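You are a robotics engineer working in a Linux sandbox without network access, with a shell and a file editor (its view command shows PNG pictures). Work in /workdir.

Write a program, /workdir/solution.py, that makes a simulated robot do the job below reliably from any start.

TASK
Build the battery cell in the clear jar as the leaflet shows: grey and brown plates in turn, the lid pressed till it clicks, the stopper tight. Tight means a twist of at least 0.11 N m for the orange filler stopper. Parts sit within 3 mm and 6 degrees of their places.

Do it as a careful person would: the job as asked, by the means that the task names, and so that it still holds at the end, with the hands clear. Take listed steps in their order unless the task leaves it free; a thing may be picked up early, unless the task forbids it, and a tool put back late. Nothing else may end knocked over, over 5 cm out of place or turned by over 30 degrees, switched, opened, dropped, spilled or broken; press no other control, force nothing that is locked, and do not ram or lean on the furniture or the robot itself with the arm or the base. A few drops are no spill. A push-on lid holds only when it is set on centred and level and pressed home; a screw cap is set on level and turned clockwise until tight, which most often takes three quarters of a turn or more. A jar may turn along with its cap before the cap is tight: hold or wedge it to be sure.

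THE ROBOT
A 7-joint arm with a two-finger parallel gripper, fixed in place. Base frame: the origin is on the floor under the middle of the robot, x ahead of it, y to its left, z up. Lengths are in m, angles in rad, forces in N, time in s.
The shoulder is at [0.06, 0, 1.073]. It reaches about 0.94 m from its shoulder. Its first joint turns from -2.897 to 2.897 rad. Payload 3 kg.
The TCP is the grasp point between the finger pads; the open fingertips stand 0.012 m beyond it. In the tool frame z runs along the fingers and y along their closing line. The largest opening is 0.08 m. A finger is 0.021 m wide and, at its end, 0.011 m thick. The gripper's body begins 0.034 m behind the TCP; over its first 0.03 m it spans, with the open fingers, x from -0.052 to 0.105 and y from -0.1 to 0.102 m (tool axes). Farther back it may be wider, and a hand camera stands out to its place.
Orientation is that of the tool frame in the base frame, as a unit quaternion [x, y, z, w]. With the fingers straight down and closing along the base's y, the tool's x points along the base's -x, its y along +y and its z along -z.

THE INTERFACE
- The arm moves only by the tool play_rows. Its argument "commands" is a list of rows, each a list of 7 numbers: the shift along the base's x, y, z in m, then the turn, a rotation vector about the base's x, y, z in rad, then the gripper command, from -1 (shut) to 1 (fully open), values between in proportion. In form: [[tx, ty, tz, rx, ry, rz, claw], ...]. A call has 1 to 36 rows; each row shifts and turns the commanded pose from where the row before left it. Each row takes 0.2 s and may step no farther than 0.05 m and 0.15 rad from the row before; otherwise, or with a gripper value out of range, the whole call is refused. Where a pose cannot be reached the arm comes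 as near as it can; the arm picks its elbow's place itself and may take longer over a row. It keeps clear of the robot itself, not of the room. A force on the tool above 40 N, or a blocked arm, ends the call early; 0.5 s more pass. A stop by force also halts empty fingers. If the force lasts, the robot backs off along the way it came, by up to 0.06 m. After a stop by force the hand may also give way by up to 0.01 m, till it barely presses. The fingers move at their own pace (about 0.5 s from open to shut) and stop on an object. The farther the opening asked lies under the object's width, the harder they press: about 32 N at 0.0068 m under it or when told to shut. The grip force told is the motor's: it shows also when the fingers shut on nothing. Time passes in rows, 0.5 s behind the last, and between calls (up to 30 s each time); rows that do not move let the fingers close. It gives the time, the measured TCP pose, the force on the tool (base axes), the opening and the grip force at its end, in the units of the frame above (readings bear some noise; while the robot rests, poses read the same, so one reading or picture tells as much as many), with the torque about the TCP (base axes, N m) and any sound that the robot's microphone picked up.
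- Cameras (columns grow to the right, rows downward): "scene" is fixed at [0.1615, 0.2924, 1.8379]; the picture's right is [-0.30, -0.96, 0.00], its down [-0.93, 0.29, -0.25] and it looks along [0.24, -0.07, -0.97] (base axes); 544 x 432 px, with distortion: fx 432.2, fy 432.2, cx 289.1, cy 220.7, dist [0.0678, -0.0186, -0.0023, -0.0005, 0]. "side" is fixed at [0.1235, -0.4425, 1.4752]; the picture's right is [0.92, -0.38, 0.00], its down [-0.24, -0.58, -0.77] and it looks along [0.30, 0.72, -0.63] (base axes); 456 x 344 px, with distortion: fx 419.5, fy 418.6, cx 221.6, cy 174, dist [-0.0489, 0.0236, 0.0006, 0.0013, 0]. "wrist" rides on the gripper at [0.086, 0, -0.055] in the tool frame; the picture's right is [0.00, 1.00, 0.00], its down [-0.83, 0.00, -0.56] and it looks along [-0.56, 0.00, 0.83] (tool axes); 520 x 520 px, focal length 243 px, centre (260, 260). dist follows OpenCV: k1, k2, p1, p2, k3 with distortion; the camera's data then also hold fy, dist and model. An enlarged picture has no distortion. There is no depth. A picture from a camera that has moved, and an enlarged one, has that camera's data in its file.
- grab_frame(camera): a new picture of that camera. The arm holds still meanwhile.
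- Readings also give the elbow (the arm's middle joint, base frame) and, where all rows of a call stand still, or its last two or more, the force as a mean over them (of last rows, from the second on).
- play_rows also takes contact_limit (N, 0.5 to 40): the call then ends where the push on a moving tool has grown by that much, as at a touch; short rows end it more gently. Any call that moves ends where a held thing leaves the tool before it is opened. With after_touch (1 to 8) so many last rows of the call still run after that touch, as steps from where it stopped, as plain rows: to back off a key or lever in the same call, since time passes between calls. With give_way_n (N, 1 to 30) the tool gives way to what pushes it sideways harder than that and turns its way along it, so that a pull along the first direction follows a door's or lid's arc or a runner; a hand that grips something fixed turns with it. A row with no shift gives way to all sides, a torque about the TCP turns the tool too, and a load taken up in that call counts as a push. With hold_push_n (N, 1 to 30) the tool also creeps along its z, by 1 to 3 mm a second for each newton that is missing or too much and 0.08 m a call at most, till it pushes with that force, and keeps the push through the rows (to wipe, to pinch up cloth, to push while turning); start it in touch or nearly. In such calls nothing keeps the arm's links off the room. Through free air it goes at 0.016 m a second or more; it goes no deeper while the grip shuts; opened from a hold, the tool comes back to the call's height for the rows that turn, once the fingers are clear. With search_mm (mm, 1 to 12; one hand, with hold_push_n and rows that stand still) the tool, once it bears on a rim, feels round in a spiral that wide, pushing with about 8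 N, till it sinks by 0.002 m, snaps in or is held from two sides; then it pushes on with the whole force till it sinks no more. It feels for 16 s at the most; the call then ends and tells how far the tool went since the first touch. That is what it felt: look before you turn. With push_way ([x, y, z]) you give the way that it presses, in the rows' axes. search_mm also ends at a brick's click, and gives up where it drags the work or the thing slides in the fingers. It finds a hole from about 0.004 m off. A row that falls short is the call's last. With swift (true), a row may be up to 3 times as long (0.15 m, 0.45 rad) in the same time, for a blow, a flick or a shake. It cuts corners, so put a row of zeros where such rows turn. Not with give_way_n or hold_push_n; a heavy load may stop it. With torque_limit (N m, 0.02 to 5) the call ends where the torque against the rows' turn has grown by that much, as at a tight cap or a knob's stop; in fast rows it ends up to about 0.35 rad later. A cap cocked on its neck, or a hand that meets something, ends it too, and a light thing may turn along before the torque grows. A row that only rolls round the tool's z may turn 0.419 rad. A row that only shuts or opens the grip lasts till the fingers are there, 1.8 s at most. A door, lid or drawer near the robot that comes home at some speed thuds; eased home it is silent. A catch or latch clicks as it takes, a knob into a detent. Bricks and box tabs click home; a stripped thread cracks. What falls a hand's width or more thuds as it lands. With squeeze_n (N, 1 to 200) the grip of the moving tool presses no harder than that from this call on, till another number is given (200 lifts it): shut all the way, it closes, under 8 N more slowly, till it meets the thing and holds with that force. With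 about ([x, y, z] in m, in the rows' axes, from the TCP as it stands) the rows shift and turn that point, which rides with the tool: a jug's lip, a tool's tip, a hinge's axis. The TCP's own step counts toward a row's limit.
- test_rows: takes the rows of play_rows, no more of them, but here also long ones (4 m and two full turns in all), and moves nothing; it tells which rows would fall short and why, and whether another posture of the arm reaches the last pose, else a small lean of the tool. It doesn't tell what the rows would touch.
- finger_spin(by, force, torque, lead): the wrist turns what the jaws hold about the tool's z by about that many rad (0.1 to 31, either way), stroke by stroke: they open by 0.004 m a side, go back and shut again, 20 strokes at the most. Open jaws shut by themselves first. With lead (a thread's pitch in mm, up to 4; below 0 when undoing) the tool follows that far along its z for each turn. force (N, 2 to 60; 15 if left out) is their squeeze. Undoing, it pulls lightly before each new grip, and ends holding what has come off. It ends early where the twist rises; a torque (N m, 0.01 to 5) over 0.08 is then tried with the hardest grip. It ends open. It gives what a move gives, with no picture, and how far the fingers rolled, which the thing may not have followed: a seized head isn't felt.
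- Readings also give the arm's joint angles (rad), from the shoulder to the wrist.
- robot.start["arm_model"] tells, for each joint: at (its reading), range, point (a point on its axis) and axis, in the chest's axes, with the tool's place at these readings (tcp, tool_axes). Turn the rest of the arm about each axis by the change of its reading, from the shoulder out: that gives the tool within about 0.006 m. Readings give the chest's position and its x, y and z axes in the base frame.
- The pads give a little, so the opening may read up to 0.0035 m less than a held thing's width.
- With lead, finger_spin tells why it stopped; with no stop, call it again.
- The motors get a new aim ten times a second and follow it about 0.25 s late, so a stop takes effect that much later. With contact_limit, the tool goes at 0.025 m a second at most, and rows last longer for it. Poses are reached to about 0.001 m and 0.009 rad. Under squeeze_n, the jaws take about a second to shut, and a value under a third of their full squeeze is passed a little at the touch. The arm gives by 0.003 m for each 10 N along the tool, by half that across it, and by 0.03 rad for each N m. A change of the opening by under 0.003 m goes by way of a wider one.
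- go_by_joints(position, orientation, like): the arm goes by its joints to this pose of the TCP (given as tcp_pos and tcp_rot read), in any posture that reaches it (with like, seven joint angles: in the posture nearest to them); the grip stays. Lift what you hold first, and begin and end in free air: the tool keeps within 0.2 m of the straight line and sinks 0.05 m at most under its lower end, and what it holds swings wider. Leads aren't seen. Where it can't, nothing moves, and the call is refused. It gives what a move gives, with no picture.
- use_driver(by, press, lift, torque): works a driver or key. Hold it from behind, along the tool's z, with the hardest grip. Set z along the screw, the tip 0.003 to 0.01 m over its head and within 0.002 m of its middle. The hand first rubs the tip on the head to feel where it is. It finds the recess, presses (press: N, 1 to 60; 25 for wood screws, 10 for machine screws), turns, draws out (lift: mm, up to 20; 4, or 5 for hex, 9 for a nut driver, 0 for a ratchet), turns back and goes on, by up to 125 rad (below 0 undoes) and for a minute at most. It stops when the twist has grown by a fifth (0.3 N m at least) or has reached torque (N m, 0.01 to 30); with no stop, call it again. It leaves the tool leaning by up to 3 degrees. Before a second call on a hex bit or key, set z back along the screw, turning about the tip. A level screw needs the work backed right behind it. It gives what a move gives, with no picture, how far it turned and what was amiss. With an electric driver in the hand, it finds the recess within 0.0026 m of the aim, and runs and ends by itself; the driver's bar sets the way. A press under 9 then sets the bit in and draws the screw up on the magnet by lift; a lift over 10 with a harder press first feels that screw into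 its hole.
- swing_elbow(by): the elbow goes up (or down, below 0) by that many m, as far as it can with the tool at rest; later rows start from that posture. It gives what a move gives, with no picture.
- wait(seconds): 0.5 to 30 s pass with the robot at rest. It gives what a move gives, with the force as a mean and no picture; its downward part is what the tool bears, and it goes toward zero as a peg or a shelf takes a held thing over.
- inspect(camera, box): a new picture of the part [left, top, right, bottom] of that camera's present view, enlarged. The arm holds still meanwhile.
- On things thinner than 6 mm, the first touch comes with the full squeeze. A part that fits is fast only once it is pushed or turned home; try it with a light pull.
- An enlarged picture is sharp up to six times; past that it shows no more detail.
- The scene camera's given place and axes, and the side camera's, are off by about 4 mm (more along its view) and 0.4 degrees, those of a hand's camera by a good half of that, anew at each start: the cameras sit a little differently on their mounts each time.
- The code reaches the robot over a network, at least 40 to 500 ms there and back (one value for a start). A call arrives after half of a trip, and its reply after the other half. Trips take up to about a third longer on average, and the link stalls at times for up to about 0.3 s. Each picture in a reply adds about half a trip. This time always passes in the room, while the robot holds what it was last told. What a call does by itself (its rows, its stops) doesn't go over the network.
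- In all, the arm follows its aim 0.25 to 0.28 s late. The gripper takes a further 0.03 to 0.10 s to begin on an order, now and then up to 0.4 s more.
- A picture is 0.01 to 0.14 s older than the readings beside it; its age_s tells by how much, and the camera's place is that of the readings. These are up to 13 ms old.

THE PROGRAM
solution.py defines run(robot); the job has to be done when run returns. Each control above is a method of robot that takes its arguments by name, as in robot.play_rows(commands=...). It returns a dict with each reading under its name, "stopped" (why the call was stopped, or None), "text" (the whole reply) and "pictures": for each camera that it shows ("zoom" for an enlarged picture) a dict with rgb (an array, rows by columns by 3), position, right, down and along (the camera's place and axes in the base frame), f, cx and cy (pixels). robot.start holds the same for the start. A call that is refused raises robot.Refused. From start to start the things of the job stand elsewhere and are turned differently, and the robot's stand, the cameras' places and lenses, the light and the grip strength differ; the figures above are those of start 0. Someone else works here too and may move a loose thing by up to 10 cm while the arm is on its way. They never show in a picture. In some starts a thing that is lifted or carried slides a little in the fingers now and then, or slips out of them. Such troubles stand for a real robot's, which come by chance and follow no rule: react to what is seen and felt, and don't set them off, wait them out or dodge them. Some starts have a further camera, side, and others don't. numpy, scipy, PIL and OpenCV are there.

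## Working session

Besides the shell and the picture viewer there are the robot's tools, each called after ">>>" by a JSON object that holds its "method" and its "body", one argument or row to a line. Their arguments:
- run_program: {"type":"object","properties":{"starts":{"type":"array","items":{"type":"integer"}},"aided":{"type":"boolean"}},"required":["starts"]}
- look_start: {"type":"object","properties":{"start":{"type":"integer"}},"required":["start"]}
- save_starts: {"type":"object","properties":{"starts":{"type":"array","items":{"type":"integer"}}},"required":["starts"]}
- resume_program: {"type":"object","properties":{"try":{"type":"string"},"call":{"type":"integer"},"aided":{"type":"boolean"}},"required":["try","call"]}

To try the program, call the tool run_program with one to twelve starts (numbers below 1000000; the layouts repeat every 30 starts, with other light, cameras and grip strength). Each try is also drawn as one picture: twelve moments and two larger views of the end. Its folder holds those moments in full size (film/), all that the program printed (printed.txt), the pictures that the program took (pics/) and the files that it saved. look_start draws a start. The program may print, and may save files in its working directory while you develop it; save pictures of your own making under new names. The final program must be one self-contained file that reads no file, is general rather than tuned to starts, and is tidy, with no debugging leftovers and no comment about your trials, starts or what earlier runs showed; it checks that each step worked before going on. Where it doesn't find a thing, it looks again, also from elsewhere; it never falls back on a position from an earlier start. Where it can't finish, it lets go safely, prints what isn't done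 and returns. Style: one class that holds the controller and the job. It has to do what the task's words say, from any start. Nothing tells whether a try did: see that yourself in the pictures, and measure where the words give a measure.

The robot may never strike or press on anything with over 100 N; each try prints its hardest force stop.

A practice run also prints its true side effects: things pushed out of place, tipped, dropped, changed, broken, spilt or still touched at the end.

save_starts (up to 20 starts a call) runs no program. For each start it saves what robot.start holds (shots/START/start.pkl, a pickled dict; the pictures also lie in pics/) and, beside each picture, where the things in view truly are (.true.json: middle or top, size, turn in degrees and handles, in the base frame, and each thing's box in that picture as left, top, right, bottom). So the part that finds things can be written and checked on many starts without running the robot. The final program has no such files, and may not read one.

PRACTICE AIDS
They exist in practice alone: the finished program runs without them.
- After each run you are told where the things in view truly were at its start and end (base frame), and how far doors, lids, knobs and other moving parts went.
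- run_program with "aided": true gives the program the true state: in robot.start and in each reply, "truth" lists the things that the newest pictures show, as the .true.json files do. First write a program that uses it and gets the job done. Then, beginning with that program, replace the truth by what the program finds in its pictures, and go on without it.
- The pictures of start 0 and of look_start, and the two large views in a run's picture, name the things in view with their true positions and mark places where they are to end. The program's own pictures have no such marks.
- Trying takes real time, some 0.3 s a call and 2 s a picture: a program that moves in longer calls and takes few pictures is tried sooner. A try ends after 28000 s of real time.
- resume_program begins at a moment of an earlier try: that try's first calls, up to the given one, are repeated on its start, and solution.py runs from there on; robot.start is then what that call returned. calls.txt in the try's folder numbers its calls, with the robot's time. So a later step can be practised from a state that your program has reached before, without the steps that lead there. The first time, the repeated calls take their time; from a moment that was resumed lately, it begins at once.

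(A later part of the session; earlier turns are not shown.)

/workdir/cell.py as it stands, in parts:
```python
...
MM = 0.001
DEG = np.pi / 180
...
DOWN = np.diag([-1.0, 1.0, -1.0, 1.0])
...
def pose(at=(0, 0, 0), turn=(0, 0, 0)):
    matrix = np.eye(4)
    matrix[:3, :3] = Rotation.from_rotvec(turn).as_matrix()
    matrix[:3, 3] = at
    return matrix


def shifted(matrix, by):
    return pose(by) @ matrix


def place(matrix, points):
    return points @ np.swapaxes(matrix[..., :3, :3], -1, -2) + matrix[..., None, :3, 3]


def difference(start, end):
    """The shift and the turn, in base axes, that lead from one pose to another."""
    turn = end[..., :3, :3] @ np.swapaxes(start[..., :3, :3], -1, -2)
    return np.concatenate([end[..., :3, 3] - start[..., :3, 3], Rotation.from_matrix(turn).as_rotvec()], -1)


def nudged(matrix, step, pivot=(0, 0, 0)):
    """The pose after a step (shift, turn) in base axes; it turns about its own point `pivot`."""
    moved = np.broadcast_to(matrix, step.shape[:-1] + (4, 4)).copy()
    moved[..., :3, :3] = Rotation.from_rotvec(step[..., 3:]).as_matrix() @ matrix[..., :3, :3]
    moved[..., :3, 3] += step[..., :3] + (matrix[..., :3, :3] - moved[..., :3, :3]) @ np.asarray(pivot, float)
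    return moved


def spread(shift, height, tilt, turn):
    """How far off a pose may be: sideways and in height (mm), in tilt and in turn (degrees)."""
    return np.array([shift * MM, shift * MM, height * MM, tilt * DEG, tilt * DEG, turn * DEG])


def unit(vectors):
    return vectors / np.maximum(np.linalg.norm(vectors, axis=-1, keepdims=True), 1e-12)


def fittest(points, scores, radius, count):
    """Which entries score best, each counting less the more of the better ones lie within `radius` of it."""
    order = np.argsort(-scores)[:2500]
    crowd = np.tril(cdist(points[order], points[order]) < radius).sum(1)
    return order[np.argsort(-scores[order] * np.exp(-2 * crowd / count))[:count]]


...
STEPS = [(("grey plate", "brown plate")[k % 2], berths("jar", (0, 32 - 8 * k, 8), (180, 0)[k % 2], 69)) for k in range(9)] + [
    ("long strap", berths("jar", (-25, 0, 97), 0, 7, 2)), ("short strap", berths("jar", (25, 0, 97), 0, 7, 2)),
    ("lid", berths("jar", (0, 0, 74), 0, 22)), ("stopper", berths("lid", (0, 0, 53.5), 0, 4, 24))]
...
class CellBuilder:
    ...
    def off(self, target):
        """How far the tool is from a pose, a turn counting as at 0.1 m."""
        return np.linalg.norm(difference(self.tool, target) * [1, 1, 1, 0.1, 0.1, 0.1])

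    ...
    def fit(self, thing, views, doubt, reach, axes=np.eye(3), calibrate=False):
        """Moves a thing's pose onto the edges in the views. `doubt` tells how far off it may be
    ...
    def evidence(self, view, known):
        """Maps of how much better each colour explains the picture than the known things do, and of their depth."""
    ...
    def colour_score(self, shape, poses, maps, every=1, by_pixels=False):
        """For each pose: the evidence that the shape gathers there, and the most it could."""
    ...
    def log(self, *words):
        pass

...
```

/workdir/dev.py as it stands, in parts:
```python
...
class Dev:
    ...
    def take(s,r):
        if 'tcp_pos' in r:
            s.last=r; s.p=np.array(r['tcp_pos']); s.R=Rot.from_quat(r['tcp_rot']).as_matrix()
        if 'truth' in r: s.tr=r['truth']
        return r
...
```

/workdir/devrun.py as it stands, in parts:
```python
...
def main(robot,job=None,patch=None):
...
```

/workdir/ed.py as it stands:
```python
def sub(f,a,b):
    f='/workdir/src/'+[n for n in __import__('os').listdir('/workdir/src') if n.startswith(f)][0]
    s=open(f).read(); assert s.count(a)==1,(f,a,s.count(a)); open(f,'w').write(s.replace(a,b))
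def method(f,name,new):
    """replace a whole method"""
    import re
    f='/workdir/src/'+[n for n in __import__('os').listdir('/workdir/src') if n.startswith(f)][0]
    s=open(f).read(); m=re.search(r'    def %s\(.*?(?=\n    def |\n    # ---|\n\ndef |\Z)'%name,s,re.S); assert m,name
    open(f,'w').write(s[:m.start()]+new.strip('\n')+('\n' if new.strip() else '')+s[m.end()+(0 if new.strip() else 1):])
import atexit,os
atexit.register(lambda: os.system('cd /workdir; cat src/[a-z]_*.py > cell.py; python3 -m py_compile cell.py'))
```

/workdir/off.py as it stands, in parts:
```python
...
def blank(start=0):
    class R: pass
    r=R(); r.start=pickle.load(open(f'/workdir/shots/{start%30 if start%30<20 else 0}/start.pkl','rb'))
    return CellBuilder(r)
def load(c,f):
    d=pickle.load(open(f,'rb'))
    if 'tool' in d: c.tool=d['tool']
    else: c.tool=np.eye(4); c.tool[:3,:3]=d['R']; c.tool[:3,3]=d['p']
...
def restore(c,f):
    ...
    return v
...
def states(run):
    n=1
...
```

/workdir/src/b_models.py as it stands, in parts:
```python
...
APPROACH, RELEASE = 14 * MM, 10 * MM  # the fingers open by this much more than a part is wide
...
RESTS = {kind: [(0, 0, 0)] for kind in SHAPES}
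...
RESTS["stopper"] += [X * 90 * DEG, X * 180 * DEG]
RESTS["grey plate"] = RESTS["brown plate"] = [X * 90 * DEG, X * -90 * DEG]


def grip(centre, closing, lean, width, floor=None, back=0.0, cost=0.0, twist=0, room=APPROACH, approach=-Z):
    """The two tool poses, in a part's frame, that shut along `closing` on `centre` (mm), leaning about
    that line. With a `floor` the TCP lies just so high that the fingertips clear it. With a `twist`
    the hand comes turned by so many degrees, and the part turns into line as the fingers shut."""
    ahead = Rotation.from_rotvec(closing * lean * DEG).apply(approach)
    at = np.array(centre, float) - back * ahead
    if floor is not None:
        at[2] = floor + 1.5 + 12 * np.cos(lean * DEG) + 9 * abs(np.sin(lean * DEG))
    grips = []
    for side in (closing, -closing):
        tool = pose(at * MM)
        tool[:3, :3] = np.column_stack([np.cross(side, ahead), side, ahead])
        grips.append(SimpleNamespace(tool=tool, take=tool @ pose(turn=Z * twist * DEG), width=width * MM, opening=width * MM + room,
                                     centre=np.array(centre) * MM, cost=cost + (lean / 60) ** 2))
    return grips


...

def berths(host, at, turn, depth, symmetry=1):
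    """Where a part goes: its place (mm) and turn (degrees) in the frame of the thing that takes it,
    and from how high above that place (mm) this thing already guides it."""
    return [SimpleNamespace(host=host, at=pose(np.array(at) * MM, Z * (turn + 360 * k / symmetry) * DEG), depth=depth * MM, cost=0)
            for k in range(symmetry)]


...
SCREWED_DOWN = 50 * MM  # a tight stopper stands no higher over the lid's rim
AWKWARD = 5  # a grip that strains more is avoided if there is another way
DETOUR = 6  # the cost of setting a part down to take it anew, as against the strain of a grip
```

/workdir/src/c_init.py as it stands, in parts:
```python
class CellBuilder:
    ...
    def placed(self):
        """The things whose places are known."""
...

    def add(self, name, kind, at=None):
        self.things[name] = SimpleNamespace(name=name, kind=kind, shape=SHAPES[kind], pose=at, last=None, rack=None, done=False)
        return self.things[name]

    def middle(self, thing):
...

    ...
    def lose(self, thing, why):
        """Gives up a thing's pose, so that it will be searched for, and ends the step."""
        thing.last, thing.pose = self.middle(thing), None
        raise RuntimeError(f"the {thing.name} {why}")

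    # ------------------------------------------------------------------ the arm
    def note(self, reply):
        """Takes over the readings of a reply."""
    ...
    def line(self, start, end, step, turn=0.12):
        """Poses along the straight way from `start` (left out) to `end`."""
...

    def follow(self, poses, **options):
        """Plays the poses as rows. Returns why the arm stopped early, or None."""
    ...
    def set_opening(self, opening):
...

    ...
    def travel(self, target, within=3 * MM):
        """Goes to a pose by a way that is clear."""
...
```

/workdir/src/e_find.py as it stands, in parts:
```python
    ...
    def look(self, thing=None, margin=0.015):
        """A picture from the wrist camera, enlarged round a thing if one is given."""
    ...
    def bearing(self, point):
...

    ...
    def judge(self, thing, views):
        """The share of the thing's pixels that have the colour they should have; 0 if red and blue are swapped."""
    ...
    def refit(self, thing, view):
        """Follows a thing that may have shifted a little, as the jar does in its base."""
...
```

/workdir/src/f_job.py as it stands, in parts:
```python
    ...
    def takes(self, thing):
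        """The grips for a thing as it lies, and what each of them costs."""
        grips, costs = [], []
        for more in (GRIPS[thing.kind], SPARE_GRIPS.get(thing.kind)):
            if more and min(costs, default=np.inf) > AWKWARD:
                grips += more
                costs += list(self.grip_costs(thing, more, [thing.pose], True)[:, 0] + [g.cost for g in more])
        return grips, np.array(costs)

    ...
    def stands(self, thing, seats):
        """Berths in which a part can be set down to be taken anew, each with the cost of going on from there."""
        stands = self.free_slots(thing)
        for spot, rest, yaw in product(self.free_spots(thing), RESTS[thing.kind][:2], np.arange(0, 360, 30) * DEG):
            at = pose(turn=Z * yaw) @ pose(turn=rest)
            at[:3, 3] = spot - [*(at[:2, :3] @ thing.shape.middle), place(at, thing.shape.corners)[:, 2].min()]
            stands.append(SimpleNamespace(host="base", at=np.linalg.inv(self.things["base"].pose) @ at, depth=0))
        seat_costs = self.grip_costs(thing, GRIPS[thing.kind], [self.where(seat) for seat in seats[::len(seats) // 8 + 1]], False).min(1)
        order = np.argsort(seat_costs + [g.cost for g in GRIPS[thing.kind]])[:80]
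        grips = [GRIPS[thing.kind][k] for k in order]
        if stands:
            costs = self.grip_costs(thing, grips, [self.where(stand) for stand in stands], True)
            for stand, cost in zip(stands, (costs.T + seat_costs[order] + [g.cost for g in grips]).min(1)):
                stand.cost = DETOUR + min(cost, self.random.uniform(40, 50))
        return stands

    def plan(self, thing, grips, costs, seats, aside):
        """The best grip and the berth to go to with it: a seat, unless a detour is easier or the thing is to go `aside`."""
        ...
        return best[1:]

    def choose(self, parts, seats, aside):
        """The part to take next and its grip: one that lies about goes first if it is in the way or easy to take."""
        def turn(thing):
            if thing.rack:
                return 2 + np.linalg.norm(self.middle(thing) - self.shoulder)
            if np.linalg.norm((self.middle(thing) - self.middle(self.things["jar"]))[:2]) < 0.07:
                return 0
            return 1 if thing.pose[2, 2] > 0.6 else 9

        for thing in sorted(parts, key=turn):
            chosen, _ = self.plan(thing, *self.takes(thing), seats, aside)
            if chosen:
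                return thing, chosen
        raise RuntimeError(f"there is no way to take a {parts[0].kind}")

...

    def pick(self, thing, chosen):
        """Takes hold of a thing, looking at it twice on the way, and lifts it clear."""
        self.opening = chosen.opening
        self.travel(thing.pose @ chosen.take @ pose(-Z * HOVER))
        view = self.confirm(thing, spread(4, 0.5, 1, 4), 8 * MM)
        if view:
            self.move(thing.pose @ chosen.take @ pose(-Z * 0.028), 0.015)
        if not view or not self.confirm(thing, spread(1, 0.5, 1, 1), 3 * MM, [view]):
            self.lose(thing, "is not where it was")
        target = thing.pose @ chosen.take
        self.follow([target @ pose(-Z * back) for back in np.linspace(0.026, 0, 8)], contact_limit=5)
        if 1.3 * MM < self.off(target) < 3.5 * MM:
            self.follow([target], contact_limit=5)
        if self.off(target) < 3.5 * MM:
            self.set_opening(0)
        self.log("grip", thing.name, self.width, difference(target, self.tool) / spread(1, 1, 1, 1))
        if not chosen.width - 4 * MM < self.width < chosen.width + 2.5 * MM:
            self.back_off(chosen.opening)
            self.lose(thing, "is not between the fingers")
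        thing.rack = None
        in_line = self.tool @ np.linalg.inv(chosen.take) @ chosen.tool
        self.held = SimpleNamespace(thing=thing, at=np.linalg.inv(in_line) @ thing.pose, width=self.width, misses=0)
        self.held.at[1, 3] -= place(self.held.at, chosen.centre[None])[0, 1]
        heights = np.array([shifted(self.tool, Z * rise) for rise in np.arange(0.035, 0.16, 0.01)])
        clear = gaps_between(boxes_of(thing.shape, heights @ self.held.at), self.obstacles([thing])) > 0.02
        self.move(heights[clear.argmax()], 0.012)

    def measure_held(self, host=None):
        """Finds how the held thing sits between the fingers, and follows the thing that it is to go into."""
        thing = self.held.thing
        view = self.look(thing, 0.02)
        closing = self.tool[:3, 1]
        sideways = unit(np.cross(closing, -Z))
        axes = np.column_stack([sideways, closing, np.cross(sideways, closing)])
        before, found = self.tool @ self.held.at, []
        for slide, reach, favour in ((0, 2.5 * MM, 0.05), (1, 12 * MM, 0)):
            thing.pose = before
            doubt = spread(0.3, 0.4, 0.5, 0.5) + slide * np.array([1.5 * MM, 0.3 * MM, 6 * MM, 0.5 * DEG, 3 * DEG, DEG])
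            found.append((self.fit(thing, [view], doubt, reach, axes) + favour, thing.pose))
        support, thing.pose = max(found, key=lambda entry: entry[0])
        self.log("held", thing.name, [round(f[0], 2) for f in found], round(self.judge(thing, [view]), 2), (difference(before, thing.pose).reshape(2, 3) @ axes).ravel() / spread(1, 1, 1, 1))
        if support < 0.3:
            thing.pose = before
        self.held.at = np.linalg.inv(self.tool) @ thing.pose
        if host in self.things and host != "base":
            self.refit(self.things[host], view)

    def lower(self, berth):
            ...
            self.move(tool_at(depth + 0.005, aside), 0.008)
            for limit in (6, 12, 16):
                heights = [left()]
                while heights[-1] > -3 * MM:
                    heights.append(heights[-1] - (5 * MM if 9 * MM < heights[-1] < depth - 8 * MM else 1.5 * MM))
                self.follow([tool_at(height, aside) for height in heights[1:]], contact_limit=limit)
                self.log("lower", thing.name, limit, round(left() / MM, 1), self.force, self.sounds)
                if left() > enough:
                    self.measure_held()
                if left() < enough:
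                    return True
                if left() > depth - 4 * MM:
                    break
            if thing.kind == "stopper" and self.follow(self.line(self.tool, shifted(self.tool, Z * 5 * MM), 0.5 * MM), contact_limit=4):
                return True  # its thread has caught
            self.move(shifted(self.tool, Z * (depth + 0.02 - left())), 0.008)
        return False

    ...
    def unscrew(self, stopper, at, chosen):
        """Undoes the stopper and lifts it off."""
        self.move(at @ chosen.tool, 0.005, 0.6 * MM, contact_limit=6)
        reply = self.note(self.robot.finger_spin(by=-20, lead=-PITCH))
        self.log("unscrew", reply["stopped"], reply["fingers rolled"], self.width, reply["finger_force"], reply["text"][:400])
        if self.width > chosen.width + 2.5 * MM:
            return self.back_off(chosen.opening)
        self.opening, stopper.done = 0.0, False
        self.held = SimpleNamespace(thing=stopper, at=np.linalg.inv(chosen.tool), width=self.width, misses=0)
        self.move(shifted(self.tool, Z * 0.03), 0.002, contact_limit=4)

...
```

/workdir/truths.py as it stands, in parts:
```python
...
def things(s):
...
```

```bash
cd /workdir; grep -v "cand\|find\|confirm" runs/017_start3/log.txt | cut -c1-170 | tail -52
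```

```text
[9|49] labels [ 0.3 -0.4 -0.5 -0.4]
[9|49] jar 0.7674 [-2.4  0.7  0.2 -0.  -0.  -0. ] [ 0.3  0.2 -0.9  0.2  0.1  0.1]
[10|54] stock brown rack [1.881776467165747, 1.492261678868878]
[11|60] stock grey rack [1.8165236735307497, 1.5975951361674414]
[17|148] plan grey plate 5 1.93 (0.014, array([ 0.,  0., -1.]), 'jar')
[19|161] grip grey plate 5 0.0133 [ 0.2 -0.1 -0.3 -0.   0.1  0.2]
[19|165] weight x100 [  13.   -6. -106.]
[25|221] flat w 0.0405 tcp [522.7 116.2 869. ] []
[26|247] touch stopped in row 13: the force o [-0.7  1.3 -0.5] [-1.2  0.1  0.3]
[26|248] shut w 0.0133 tcp [490.2 161.5 752. ] [([0.531, 0.152, 0.742], -67.0, 90)]
[26|256] squeeze 200 w 0.0133 tcp [490.5 161.5 870.1] [([0.532, 0.152, 0.86], -66.0, 90)]
[26|259] squeeze 16 w 0.0134 tcp [490.4 161.5 870.6] [([0.532, 0.152, 0.861], -66.0, 90)]
[26|262] squeeze 10 w 0.0135 tcp [490.3 161.5 870.3] [([0.532, 0.152, 0.86], -66.0, 90)]
[26|264] squeeze 7 w 0.0135 tcp [490.3 161.5 870.2] [([0.532, 0.152, 0.86], -66.0, 90)]
[26|267] squeeze 5 w 0.014 tcp [490.2 161.5 870.5] [([0.531, 0.152, 0.856], -67.0, 85)]
[26|270] squeeze 4 w 0.0138 tcp [490.3 161.5 870.6] [([0.491, 0.135, 0.819], -67.0, 5)]
[26|272] squeeze 3 w 0.0138 tcp [490.3 161.5 870.6] [([0.491, 0.135, 0.819], -67.0, 5)]
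[26|274] full w 0.0131 tcp [490.2 161.5 870.2] [([0.491, 0.135, 0.819], -67.0, 5)]
[32|321] flat w 0.04 tcp [519.8 117.6 868.9] []
[33|350] touch stopped in row 10: the force o [0.3 0.5 1. ] [0.5 0.  0.3]
[33|351] shut w 0.0129 tcp [558.7 192.8 756. ] [([0.53, 0.152, 0.742], -66.0, 90)]
[33|359] squeeze 200 w 0.0129 tcp [559.1 192.4 874.6] [([0.531, 0.152, 0.86], -66.0, 90)]
[33|362] squeeze 12 w 0.0135 tcp [558.9 192.3 874.8] [([0.579, 0.174, 0.817], -65.0, 12)]
[33|364] squeeze 7 w 0.0136 tcp [558.8 192.3 874.5] [([0.579, 0.174, 0.817], -65.0, 11)]
[33|367] squeeze 4 w 0.014 tcp [558.8 192.2 874.2] [([0.576, 0.174, 0.815], -65.0, 8)]
[33|369] full w 0.013 tcp [558.7 192.2 874.9] [([0.576, 0.174, 0.816], -65.0, 8)]
[39|442] plan brown plate 1 1.71 (0.014, array([ 0.,  0., -1.]), 'jar')
[41|452] grip brown plate 1 0.0132 [ 0.2 -0.2 -0.2  0.2 -0.1 -0.2]
[41|457] weight x100 [  -5.    8. -114.]
[47|515] flat w 0.04 tcp [664.1 336.6 869.7] []
[48|538] touch stopped in row 15: the force o [-1.   0.2 -0.9] [ 0.8 -0.3  0. ]
[48|539] shut w 0.0134 tcp [692.1 406.8 752.2] [([0.666, 0.373, 0.742], -1.0, 90)]
[48|547] squeeze 200 w 0.0134 tcp [692.2 405.7 872.2] [([0.667, 0.372, 0.862], -1.0, 90)]
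[48|550] squeeze 16 w 0.0134 tcp [692.5 405.9 871.6] [([0.667, 0.372, 0.861], -1.0, 90)]
[48|553] squeeze 10 w 0.0134 tcp [692.5 406.  871.8] [([0.667, 0.372, 0.861], -1.0, 90)]
[48|555] squeeze 7 w 0.0134 tcp [692.6 405.9 871.9] [([0.667, 0.372, 0.861], -1.0, 90)]
[48|558] squeeze 5 w 0.0139 tcp [692.6 406.  871.6] [([0.669, 0.417, 0.815], -1.0, 4)]
[48|561] squeeze 4 w 0.0138 tcp [692.6 405.9 871.5] [([0.669, 0.417, 0.815], -1.0, 4)]
[48|563] squeeze 3 w 0.0138 tcp [692.6 405.9 871.5] [([0.669, 0.417, 0.815], -1.0, 4)]
[48|565] full w 0.0132 tcp [692.6 405.9 872.4] [([0.669, 0.417, 0.816], -1.0, 4)]
[54|615] flat w 0.0403 tcp [668.  336.2 867.4] []
[55|644] touch stopped in row 11: the force o [-0.2  1.1  0.4] [0.4 0.4 1. ]
[55|646] shut w 0.0128 tcp [694.  331.5 756.1] [([0.669, 0.372, 0.742], 0.0, 90)]
[55|653] squeeze 200 w 0.0128 tcp [693.1 333.  876.1] [([0.668, 0.373, 0.862], 0.0, 90)]
[55|656] squeeze 12 w 0.0137 tcp [693.3 333.  876.4] [([0.669, 0.347, 0.823], 1.0, 23)]
[55|659] squeeze 7 w 0.0138 tcp [693.3 333.1 876.1] [([0.669, 0.347, 0.823], 1.0, 23)]
[55|661] squeeze 4 w 0.014 tcp [693.3 333.2 875.8] [([0.669, 0.341, 0.82], 2.0, 15)]
[55|663] full w 0.0132 tcp [693.3 333.3 876.5] [([0.669, 0.341, 0.821], 2.0, 15)]
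real 724 cpu 296
```

```bash
cd /workdir
cat > /tmp/e.py <<'E'
from ed import *
import re
f='/workdir/src/b_models.py'; s=open(f).read()
a=s.index('def grip('); b=s.index('def berths(')
s=s[:a]+'''def grip(centre, closing, lean, width, approach=-Z, floor=None, back=0.0, twist=0, room=APPROACH, feel=0.0, hang=False, cost=0.0):
    """The two ways, in a part's frame, to shut along `closing` on `centre` (mm), leaning about that line.
    `take` is the tool's pose as it shuts, `tool` its pose as it carries the part.

    With a `floor` the fingertips stay just above it; with `feel` they then feel their way on by so many mm.
    With a `twist` the hand comes turned by so many degrees, and the part turns into line as the fingers shut.
    With `hang` the part is to swing upright between the fingers afterwards."""
    def tool(at, side, ahead):
        matrix = pose(at * MM)
        matrix[:3, :3] = np.column_stack([np.cross(side, ahead), side, ahead])
        return matrix

    centre, ahead = np.array(centre, float), Rotation.from_rotvec(closing * lean * DEG).apply(approach)
    at = centre - back * ahead
    if floor is not None:
        at -= approach * (at @ approach + floor + 1.5 + 12 * np.cos(lean * DEG) + 9 * abs(np.sin(lean * DEG)))
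    return [SimpleNamespace(take=tool(at, side, ahead) @ pose(turn=Z * twist * DEG), twist=twist * DEG, feel=approach * feel * MM,
                            tool=tool(centre + 8 * Z, side, -Z) if hang else tool(at, side, ahead), centre=centre * MM,
                            width=width * MM, opening=width * MM + room, cost=cost + (lean / 60) ** 2)
            for side in (closing, -closing)]


ROUND = [np.array([np.cos(angle), np.sin(angle), 0]) for angle in np.arange(0, 180, 15) * DEG]
PLATE_GRIPS = [g for lean in range(-30, 31, 15) for g in grip((25, 0, 88), X, lean, 14)]
STRAP_GRIPS = [g for lean in range(-30, 31, 10) for g in grip((0, 0, 6), X, lean, 22, floor=0)] + [
    g for way, lean in product(ROUND, range(-45, 46, 15)) for g in grip((0, 0, 25), way, lean, 12.6, floor=12, cost=2)]
GRIPS = {
    "grey plate": PLATE_GRIPS, "brown plate": PLATE_GRIPS, "long strap": STRAP_GRIPS, "short strap": STRAP_GRIPS,
    "lid": [g for way, lean in product(ROUND, range(-50, 51, 10)) for g in grip((0, 0, 48), way, lean, 23.6, floor=40.5)],
    "stopper": [g for way, lean in product(ROUND, range(-130, 131, 10)) for g in grip((0, 0, 18), way, lean, 28.6, back=3.5)],
}

# Less certain grips, for parts that have fallen over or lie where the usual grips don't reach them.
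FALLEN_PLATE_GRIPS = [
    *(g for face, lean in product((Y, -Y), range(-45, 46, 15)) for g in grip((25, 0, 83), X, lean, 14, face, back=4, hang=True, cost=1)),
    *(g for face, lean in product((Y, -Y), (0, -25, 25, -40, 40))
      for g in grip((25, 0, 79.5), X, lean, 14, face, floor=-1.5, feel=4, hang=True, cost=2 + abs(lean) / 20)),
    *(g for face, x, lean in product((Y, -Y), (0, -15), (0, -25, 25)) for g in grip((x, 0, 34), Z, lean, 68, face, floor=-1.5, feel=4, cost=3))]
FALLEN_STRAP_GRIPS = [g for way, side, lean in product(ROUND, (1, -1), range(-30, 46, 15))
                      for g in grip((0, 0, 27), way, lean, 12.6, np.cross(way, Z) * side, back=6, hang=True, cost=3)]
SPARE_GRIPS = {
    "grey plate": FALLEN_PLATE_GRIPS, "brown plate": FALLEN_PLATE_GRIPS,
    "long strap": FALLEN_STRAP_GRIPS, "short strap": FALLEN_STRAP_GRIPS, "lid": [],
    "stopper": [g for way, lean, (twist, room) in product(ROUND, range(-135, 136, 15), ((0, 8), (-20, 12), (20, 12)))
                for g in grip((0, 0, 18), way, lean, 28.6, back=7, twist=twist, room=room * MM, cost=3)] + [
        g for way, side, twist in product(ROUND, (1, -1), (-15, 0, 15))
        for g in grip((0, 0, 14), Z, 0, 28.3, way * side, back=4, twist=twist, cost=3)],
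}


'''+s[b:]
s=s.replace('opening=width * MM + room','opening=min(width * MM + room, 0.08)')
open(f,'w').write(s)
sub('f','SPARE_GRIPS.get(thing.kind)','SPARE_GRIPS[thing.kind]')
sub('f','''        if self.off(target) < 3.5 * MM:
            self.set_opening(0)
''','''        if self.off(target) < 3.5 * MM:
            if chosen.feel.any():
                self.follow(self.line(self.tool, shifted(target, thing.pose[:3, :3] @ chosen.feel), 0.5 * MM), contact_limit=3)
            self.set_opening(0)
''')
sub('f','''        in_line = self.tool @ np.linalg.inv(chosen.take) @ chosen.tool
        self.held = SimpleNamespace(thing=thing, at=np.linalg.inv(in_line) @ thing.pose, width=self.width, misses=0)
''','''        self.hold(thing, pose(turn=Z * chosen.twist) @ np.linalg.inv(self.tool) @ thing.pose)
''')
sub('f','''        self.opening, stopper.done = 0.0, False
        self.held = SimpleNamespace(thing=stopper, at=np.linalg.inv(chosen.tool), width=self.width, misses=0)
''','''        self.hold(stopper, np.linalg.inv(chosen.tool))
''')
sub('f','''        thing.rack = None
        self.hold(''','''        self.hold(''')
sub('f','''    def pick(self''','''    def hold(self, thing, at):
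        """Notes that the fingers are shut on a thing, which sits so in the tool's frame."""
        self.opening, thing.rack, thing.done = 0.0, None, False
        self.held = SimpleNamespace(thing=thing, at=at, width=self.width, misses=0, squeezes=list(LOOSE_SQUEEZES))

    def pick(self''')
sub('b','''AWKWARD = 5''','''LOOSE_SQUEEZES = (4, 3, 2)  # N: enough to hold a part, too little to keep it from swinging
AWKWARD = 5''')
method('f','measure_held','''
    def swung_poses(self, thing, view):
        """The likeliest few poses, by colour, into which the held thing may have slid or swung."""
        maps = [self.evidence(view, [other for other in self.placed() if other is not thing])]
        seats = self.held.at[None]
        for scale in (1, 0.3, 0.1):
            steps = self.random.normal(size=(3000, 6)) * [5 * MM, 0, 7 * MM, 0, 0.7, 0] * scale
            tries = nudged(np.eye(4), steps, 0.008 * Z) @ self.random.choice(seats, len(steps))
            scores = self.colour_score(thing.shape, self.tool @ tries, maps, by_pixels=True)[0]
            seats = tries[fittest(place(tries, thing.shape.middle[None])[:, 0], scores, 4 * MM, 30 if scale > 0.1 else 4)]
        return self.tool @ seats

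    def measure_held(self, host=None, wide=False):
        """Finds how the held thing sits between the fingers, and follows the thing that it is to go into."""
        thing = self.held.thing
        view = self.look(thing, 0.1 if wide else 0.02)
        closing = self.tool[:3, 1]
        sideways = unit(np.cross(closing, -Z))
        axes = np.column_stack([sideways, closing, np.cross(sideways, closing)])
        before, found = self.tool @ self.held.at, []
        starts = [(before, 0, 2.5 * MM, 0.05), (before, 1, 12 * MM, 0)]
        starts += [(start, 1, 5 * MM, 0) for start in self.swung_poses(thing, view)] if wide else []
        for thing.pose, slide, reach, favour in starts:
            doubt = spread(0.3, 0.4, 0.5, 0.5) + slide * np.array([1.5 * MM, 0.3 * MM, 6 * MM, 0.5 * DEG, 3 * DEG, DEG])
            found.append((self.fit(thing, [view], doubt, reach, axes) + favour, thing.pose))
        support, thing.pose = max(found, key=lambda entry: entry[0])
        share = self.judge(thing, [view])
        self.log("held", thing.name, [round(f[0], 2) for f in found], round(share, 2), (difference(before, thing.pose).reshape(2, 3) @ axes).ravel() / spread(1, 1, 1, 1))
        if support < 0.3 or (not wide and (support < 0.45 or share < 0.6)):
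            thing.pose = before
            if not wide:
                return self.measure_held(host, True)
        self.held.at = np.linalg.inv(self.tool) @ thing.pose
        if host in self.things and host != "base":
            self.refit(self.things[host], view)

    def let_hang(self):
        """Holds the hand upright and eases the grip, so that the heavy part in it swings upright too."""
        thing = self.held.thing
        above = np.r_[self.tool[:2, 3], self.table + 0.23]
        self.travel(pose(above, Z * np.arctan2(-self.tool[0, 1], self.tool[1, 1])) @ DOWN, 0.01)
        try:
            self.note(self.robot.play_rows(commands=[[0, 0, 0, 0, 0, 0, -1]] * 10, squeeze_n=self.held.squeezes.pop(0)))
        finally:
            self.note(self.robot.play_rows(commands=[[0, 0, 0, 0, 0, 0, -1]] * 5, squeeze_n=200))
        swing = np.arctan2(self.held.at[0, 2], -self.held.at[2, 2])
        self.held.at = nudged(np.eye(4), np.r_[0, 0, 0, Y * swing], 0.008 * Z) @ self.held.at
        thing.pose = self.tool @ self.held.at
        self.measure_held(wide=True)
        self.measure_held()
''')
sub('f','''        self.measure_held()
        holding =''','''        self.measure_held()
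        while (self.held.thing.kind.endswith(("plate", "strap")) and self.held.squeezes
               and self.held.at[2, 2] > -np.cos(38 * DEG) and abs(self.held.at[1, 2]) < 0.3):
            self.let_hang()
        holding =''')
sub('f','''place(at, thing.shape.corners)[:, 2].min()]''','''place(at, thing.shape.corners)[:, 2].min() - 1.5 * MM]''')
sub('f','''            if thing.rack:
                return 2 + np.linalg.norm(self.middle(thing) - self.shoulder)
            if np.linalg.norm((self.middle(thing) - self.middle(self.things["jar"]))[:2]) < 0.07:
                return 0
            return 1 if thing.pose[2, 2] > 0.6 else 9
''','''            if thing.rack:
                return 3 + np.linalg.norm(self.middle(thing) - self.shoulder)
            return thing.losses if np.linalg.norm((self.middle(thing) - self.middle(self.things["jar"]))[:2]) > 0.07 else 0
''')
sub('f','one that lies about goes first if it is in the way or easy to take.','one that lies about goes first, unless it has proved hard to take.')
sub('c','last=None, rack=None, done=False)','last=None, losses=0, rack=None, done=False)')
sub('c','''        thing.last, thing.pose = self.middle(thing), None
''','''        thing.last, thing.pose = self.middle(thing), None
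        thing.losses += 1
''')
sub('b','''RESTS["grey plate"] =''','''RESTS["long strap"] = RESTS["short strap"] = [(0, 0, 0), Y * 90 * DEG]
RESTS["grey plate"] =''')
E
python3 /tmp/e.py; grep -h held runs/015_start4/log.txt runs/016*/log.txt | awk '{print $3,$4,$5,$6,$7,$8,$9}' | sort | awk 'NR%3==0' | cut -c1-50 | column -c 200
```

```text
bash: column: command not found
```

```bash
cd /workdir; grep -h held runs/015_start4/log.txt runs/016*/log.txt | grep -v STOP | sed -E 's/^[^ ]* held ([a-z]*)[^[]*(\[[^]]*\]) ([0-9.]*).*/\1 \2 \3/' | sort | awk 'NR%2==0' | tr '\n' ';'; cat > solution.py <<'E'
import sys; sys.path.insert(0,'/workdir')
import devrun
def run(robot): devrun.main(robot)
E
cat > /tmp/t.py <<'E'
from off import *
import time
c=blank(3); c.log=lambda *w: print(*w)
S=dict(states('017_start3'))
restore(c,'runs/017_start3/v26.pkl'); c.table_views=[load(c,f'runs/017_start3/v{k}.pkl') for k in (3,4,5,12,13,14)]
c.work=c.bearing(c.things['jar'].pose[:3,3])
p=c.things['grey plate 5']; t=time.time()
g,b=c.plan(p,*c.takes(p),STEPS[0][1],False); print(time.time()-t); print(p.pose@g.take*1000, g.feel)
E
python3 - < /tmp/t.py
```

```text
[105|814] held stopper 0.46 0.83 [-0.9  0.1 -0.1 -0.1 -0.   0.1];[107|824] held stopper 0.47 0.83 [-0.6 -0.1 -0.3 -0.2 -0.  -0.1];[109|833] held stopper 0.48 0.82 [-0.6 -0.3 -0.2 -0.1  0.1 -0.1];[111|843] held stopper 0.47 0.83 [-0.3 -0.1 -0.4  0.   0.1 -0.2];[113|853] held stopper 0.48 0.83 [-0.3 -0.  -0.2 -0.1  0.1 -0.1];[115|862] held stopper 0.48 0.83 [-0.6 -0.3  0.1 -0.3  0.1  0. ];[117|872] held stopper 0.48 0.83 [-0.5 -0.1 -0.1 -0.3  0.  -0.1];[119|882] held stopper 0.51 0.84 [-0.7 -0.1 -0.  -0.2 -0.1 -0.4];[121|891] held stopper 0.52 0.83 [-0.8 -0.1 -0.4 -0.1 -0.  -0.3];[123|901] held stopper 0.51 0.84 [-0.3  0.1 -0.4  0.  -0.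  -0.4];[125|910] held stopper 0.51 0.83 [-0.5 -0.  -0.3 -0.1  0.1 -0.2];[127|920] held stopper 0.52 0.84 [-0.5 -0.  -0.4 -0.1  0.1 -0.4];[129|929] held stopper 0.53 0.84 [-0.2 -0.  -0.3 -0.3  0.2 -0.1];[131|934] held stopper 0.49 0.83 [-0.4 -0.  -0.4 -0.2  0.3 -0.1];[133|944] held stopper 0.49 0.83 [-0.5 -0.  -0.2  0.1  0.1 -0.1];[135|954] held stopper 0.48 0.83 [-0.6  0.1 -0.4 -0.1  0.  -0.2];[137|964] held stopper 0.47 0.83 [-0.5 -0.2 -0.2 -0.   0.1 -0.1];[139|973] held stopper 0.48 0.83 [-0.1 -0.2 -0.4 -0.2 -0.1 -0. ];[141|983] held stopper 0.45 0.82 [-0.6  0.2 -1.2 -0.2  0.1 -0.1];[143|992] held stopper 0.46 0.83 [-0.3 -0.1  0.1 -0.2  0.1  0.1];[145|1002] held stopper 0.51 0.83 [-0.8 -0.2 -0.2 -0.3 -0.1  0. ];[147|1011] held stopper 0.52 0.85 [-0.8 -0.3 -0.4  0.1 -0.3 -0.1];[149|1020] held stopper 0.53 0.84 [-0.2 -0.2 -0.3 -0.   0.  -0.1];[151|1030] held stopper 0.53 0.84 [-0.5 -0.2 -0.4 -0.2 -0.1  0.1];[153|1039] held stopper 0.53 0.84 [-0.2 -0.1 -0.3 -0.3 -0.   0. ];[155|1048] held stopper 0.53 0.85 [-0.4 -0.2 -0.4 -0.1 -0.1  0.1];[157|1053] held stopper 0.51 0.84 [-0.2 -0.4 -0.2 -0.3  0.1  0.2];[159|1062] held stopper 0.51 0.84 [-0.4 -0.2 -0.1  0.1  0.   0. ];[161|1071] held stopper 0.5 0.84 [-0.6 -0.3 -0.2 -0.3  0.1 -0. ];[163|1080] held stopper 0.5 0.84 [-0.5  0.  -0.4 -0.2  0.1  0.1];[165|1089] held stopper 0.51 0.84 [-0.6 -0.1 -0.4 -0.2 -0.1  0.1];[167|1098] held stopper 0.5 0.83 [-0.7 -0.  -0.1 -0.  -0.  -0.1];[169|1107] held stopper 0.51 0.83 [-0.7 -0.2 -0.2 -0.   0.1  0. ];[171|1117] held stopper 0.55 0.84 [-0.2 -0.1 -0.2 -0.  -0.   0. ];[173|1126] held stopper 0.54 0.83 [-0.5 -0.1 -0.3 -0.1  0.3  0.2];[175|1135] held stopper 0.52 0.84 [-0.4 -0.  -0.2 -0.1 -0.1 -0. ];[177|1144] held stopper 0.52 0.83 [-0.4 -0.1 -0.2 -0.1 -0.  -0.3];[179|1154] held stopper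 0.55 0.86 [-0.6  0.  -0.4  0.1  0.1 -0. ];[180|1157] held stopper 0.5 0.85 [-0.2 -0.   0.  -0.4  0.2  0.3];[182|1166] held stopper 0.51 0.85 [-0.6 -0.1 -0.4 -0.3  0.   0.1];[184|1176] held stopper 0.52 0.85 [-0.3  0.  -0.3 -0.4  0.1 -0. ];[186|1185] held stopper 0.53 0.85 [-0.5 -0.1 -0.3 -0.  -0.   0.2];[188|1194] held stopper 0.55 0.84 [-0.3 -0.3  0.3 -0.2 -0.1 -0.1];[18|131] held grey plate 5 0.78 0.98 [-0.1  0.5 -0.3 -0.1  0.   0.1];[191|1206] held stopper 0.51 0.84 [-0.2 -0.3 -0.5 -0.1  0.1  0.3];[193|1216] held stopper 0.49 0.85 [-0.5 -0.  -0.3 -0.2 -0.2 -0.1];[195|1226] held stopper 0.49 0.84 [-0.7 -0.1  0.1  0.2 -0.1 -0.2];[197|1236] held stopper 0.54 0.85 [-0.5 -0.1 -0.2  0.1 -0.1 -0.1];[199|1245] held stopper 0.56 0.85 [-0.4 -0.3  0.  -0.1  0.3 -0.1];[201|1254] held stopper 0.56 0.85 [-0.7 -0.1 -0.2 -0.1  0.1 -0. ];[203|1263] held stopper 0.55 0.85 [-0.6 -0.1 -0.5 -0.4  0.1  0.1];[205|1273] held stopper 0.53 0.85 [-0.4  0.  -0.4 -0.2  0.6 -0. ];[207|1282] held stopper 0.56 0.85 [ 0.4 -0.1 -0.3 -0.2  0.5  0.3];[209|1287] held stopper 0.49 0.84 [-0.3 -0.  -0.1 -0.4  0.1  0.2];[211|1297] held stopper 0.48 0.85 [-0.8 -0.2 -0.1 -0.1 -0.2 -0.1];[213|1307] held stopper 0.47 0.84 [-0.6 -0.  -0.5 -0.3 -0.   0. ];[215|1316] held stopper 0.48 0.84 [-1.1 -0.1 -0.1 -0.  -0.2 -0.1];[217|1326] held stopper 0.5 0.85 [-0.7 -0.3 -0.2 -0.  -0.   0. ];[219|1334] held stopper 0.48 0.85 [-0.2 -0.1 -0.1 -0.1  0.1  0. ];[22|162] held brown plate 1 0.94 1.0 [ 0.3  0.  -0.2  0.2 -0.  -0. ];[27|197] held grey plate 4 0.82 0.95 [-0.1 -0.2 -0.2  0.3 -0.3  0.1];[32|238] held brown plate 2 0.92 1.0 [-0.1  0.9 -0.3 -0.1 -0.1 -0.1];[37|277] held grey plate 3 0.81 0.96 [-0.4  0.1 -0.3  0.2 -0.2  0.1];[42|319] held brown plate 3 0.93 0.99 [-0.1  0.5  0.2  0.1 -0.4 -0.3];[47|357] held grey plate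 2 0.81 0.96 [-0.5  0.1 -0.3  0.2 -0.4 -0. ];[52|395] held brown plate 4 0.92 0.99 [-0.4  0.3  0.1  0.  -0.1  0.1];[65|516] held grey plate 1 0.81 0.96 [-0.1  0.4 -0.3 -0.2 -0.2  0. ];[70|557] held long strap 0.46 0.73 [-0.6  0.3  0.2  0.2 -0.4  0.1];[72|570] held long strap 0.5 0.79 [-0.4  0.4 -0.2 -0.1  0.   0.2];[77|603] held short strap 0.65 0.74 [-1.4  0.1  0.5 -0.  -0.2  0.1];[79|619] held short strap 0.64 0.71 [-0.3  0.2  2.9  0.2  1.3  0.1];[84|650] held lid 0.82 0.87 [-0.8 -0.2 -0.3 -0.2 -0.1  0.1];[86|660] held lid 0.82 0.87 [-0.4 -0.1 -0.2 -0.2  0.1  0.1];[88|670] held lid 0.83 0.87 [-0.5  0.3 -0.1 -0.1  0.1 -0. ];[96|749] held stopper 0.59 0.86 [ 1.2  0.1 -0.8  0.4  0.7 -0.3];lid [0.74, 0.69] 0.82;lid [0.78, 0.73] 0.8;lid [0.81, 0.76] 0.86;lid [0.83, 0.78] 0.88;lid [0.85, 0.8] 0.87;lid [0.87, 0.83] 0.91;stopper [0.52, 0.46] 0.77;stopper [0.57, 0.54] 0.73;stopper [0.62, 0.6] 0.81;stopper [0.72, 0.67] 0.85;stopper [0.72, 0.67] 0.85;stopper [0.72, 0.67] 0.85;stopper [0.72, 0.67] 0.86;stopper [0.72, 0.67] 0.86;stopper [0.72, 0.68] 0.85;stopper [0.72, 0.68] 0.86;stopper [0.72, 0.68] 0.86;stopper [0.72, 0.68] 0.87;stopper [0.73, 0.67] 0.85;stopper [0.73, 0.67] 0.86;stopper [0.73, 0.68] 0.84;stopper [0.73, 0.68] 0.85;stopper [0.73, 0.68] 0.86;stopper [0.73, 0.68] 0.86;stopper [0.73, 0.68] 0.86;stopper [0.73, 0.69] 0.85;stopper [0.73, 0.69] 0.86;stopper [0.73, 0.69] 0.88;stopper [0.74, 0.68] 0.85;stopper [0.74, 0.69] 0.86;stopper [0.74, 0.69] 0.86;stopper [0.74, 0.69] 0.86;stopper [0.74, 0.69] 0.87;stopper [0.74, 0.7] 0.86;stopper [0.75, 0.7] 0.85;stopper [0.75, 0.7] 0.86;stopper [0.75, 0.7] 0.86;stopper [0.75, 0.7] 0.88;stopper [0.76, 0.71] 0.86;stopper [0.76, 0.7] 0.86;plan grey plate 5 3.88 (0.014, array([-0., -0., -1.]), 'jar')
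0.41320085525512695
[[ -915.42  -402.49    -0.01   492.41]
 [ -402.49   915.42     0.     162.01]
 [    0.01     0.01 -1000.     753.27]
 [    0.       0.       0.    1000.  ]] [0. 0. 0.]
```

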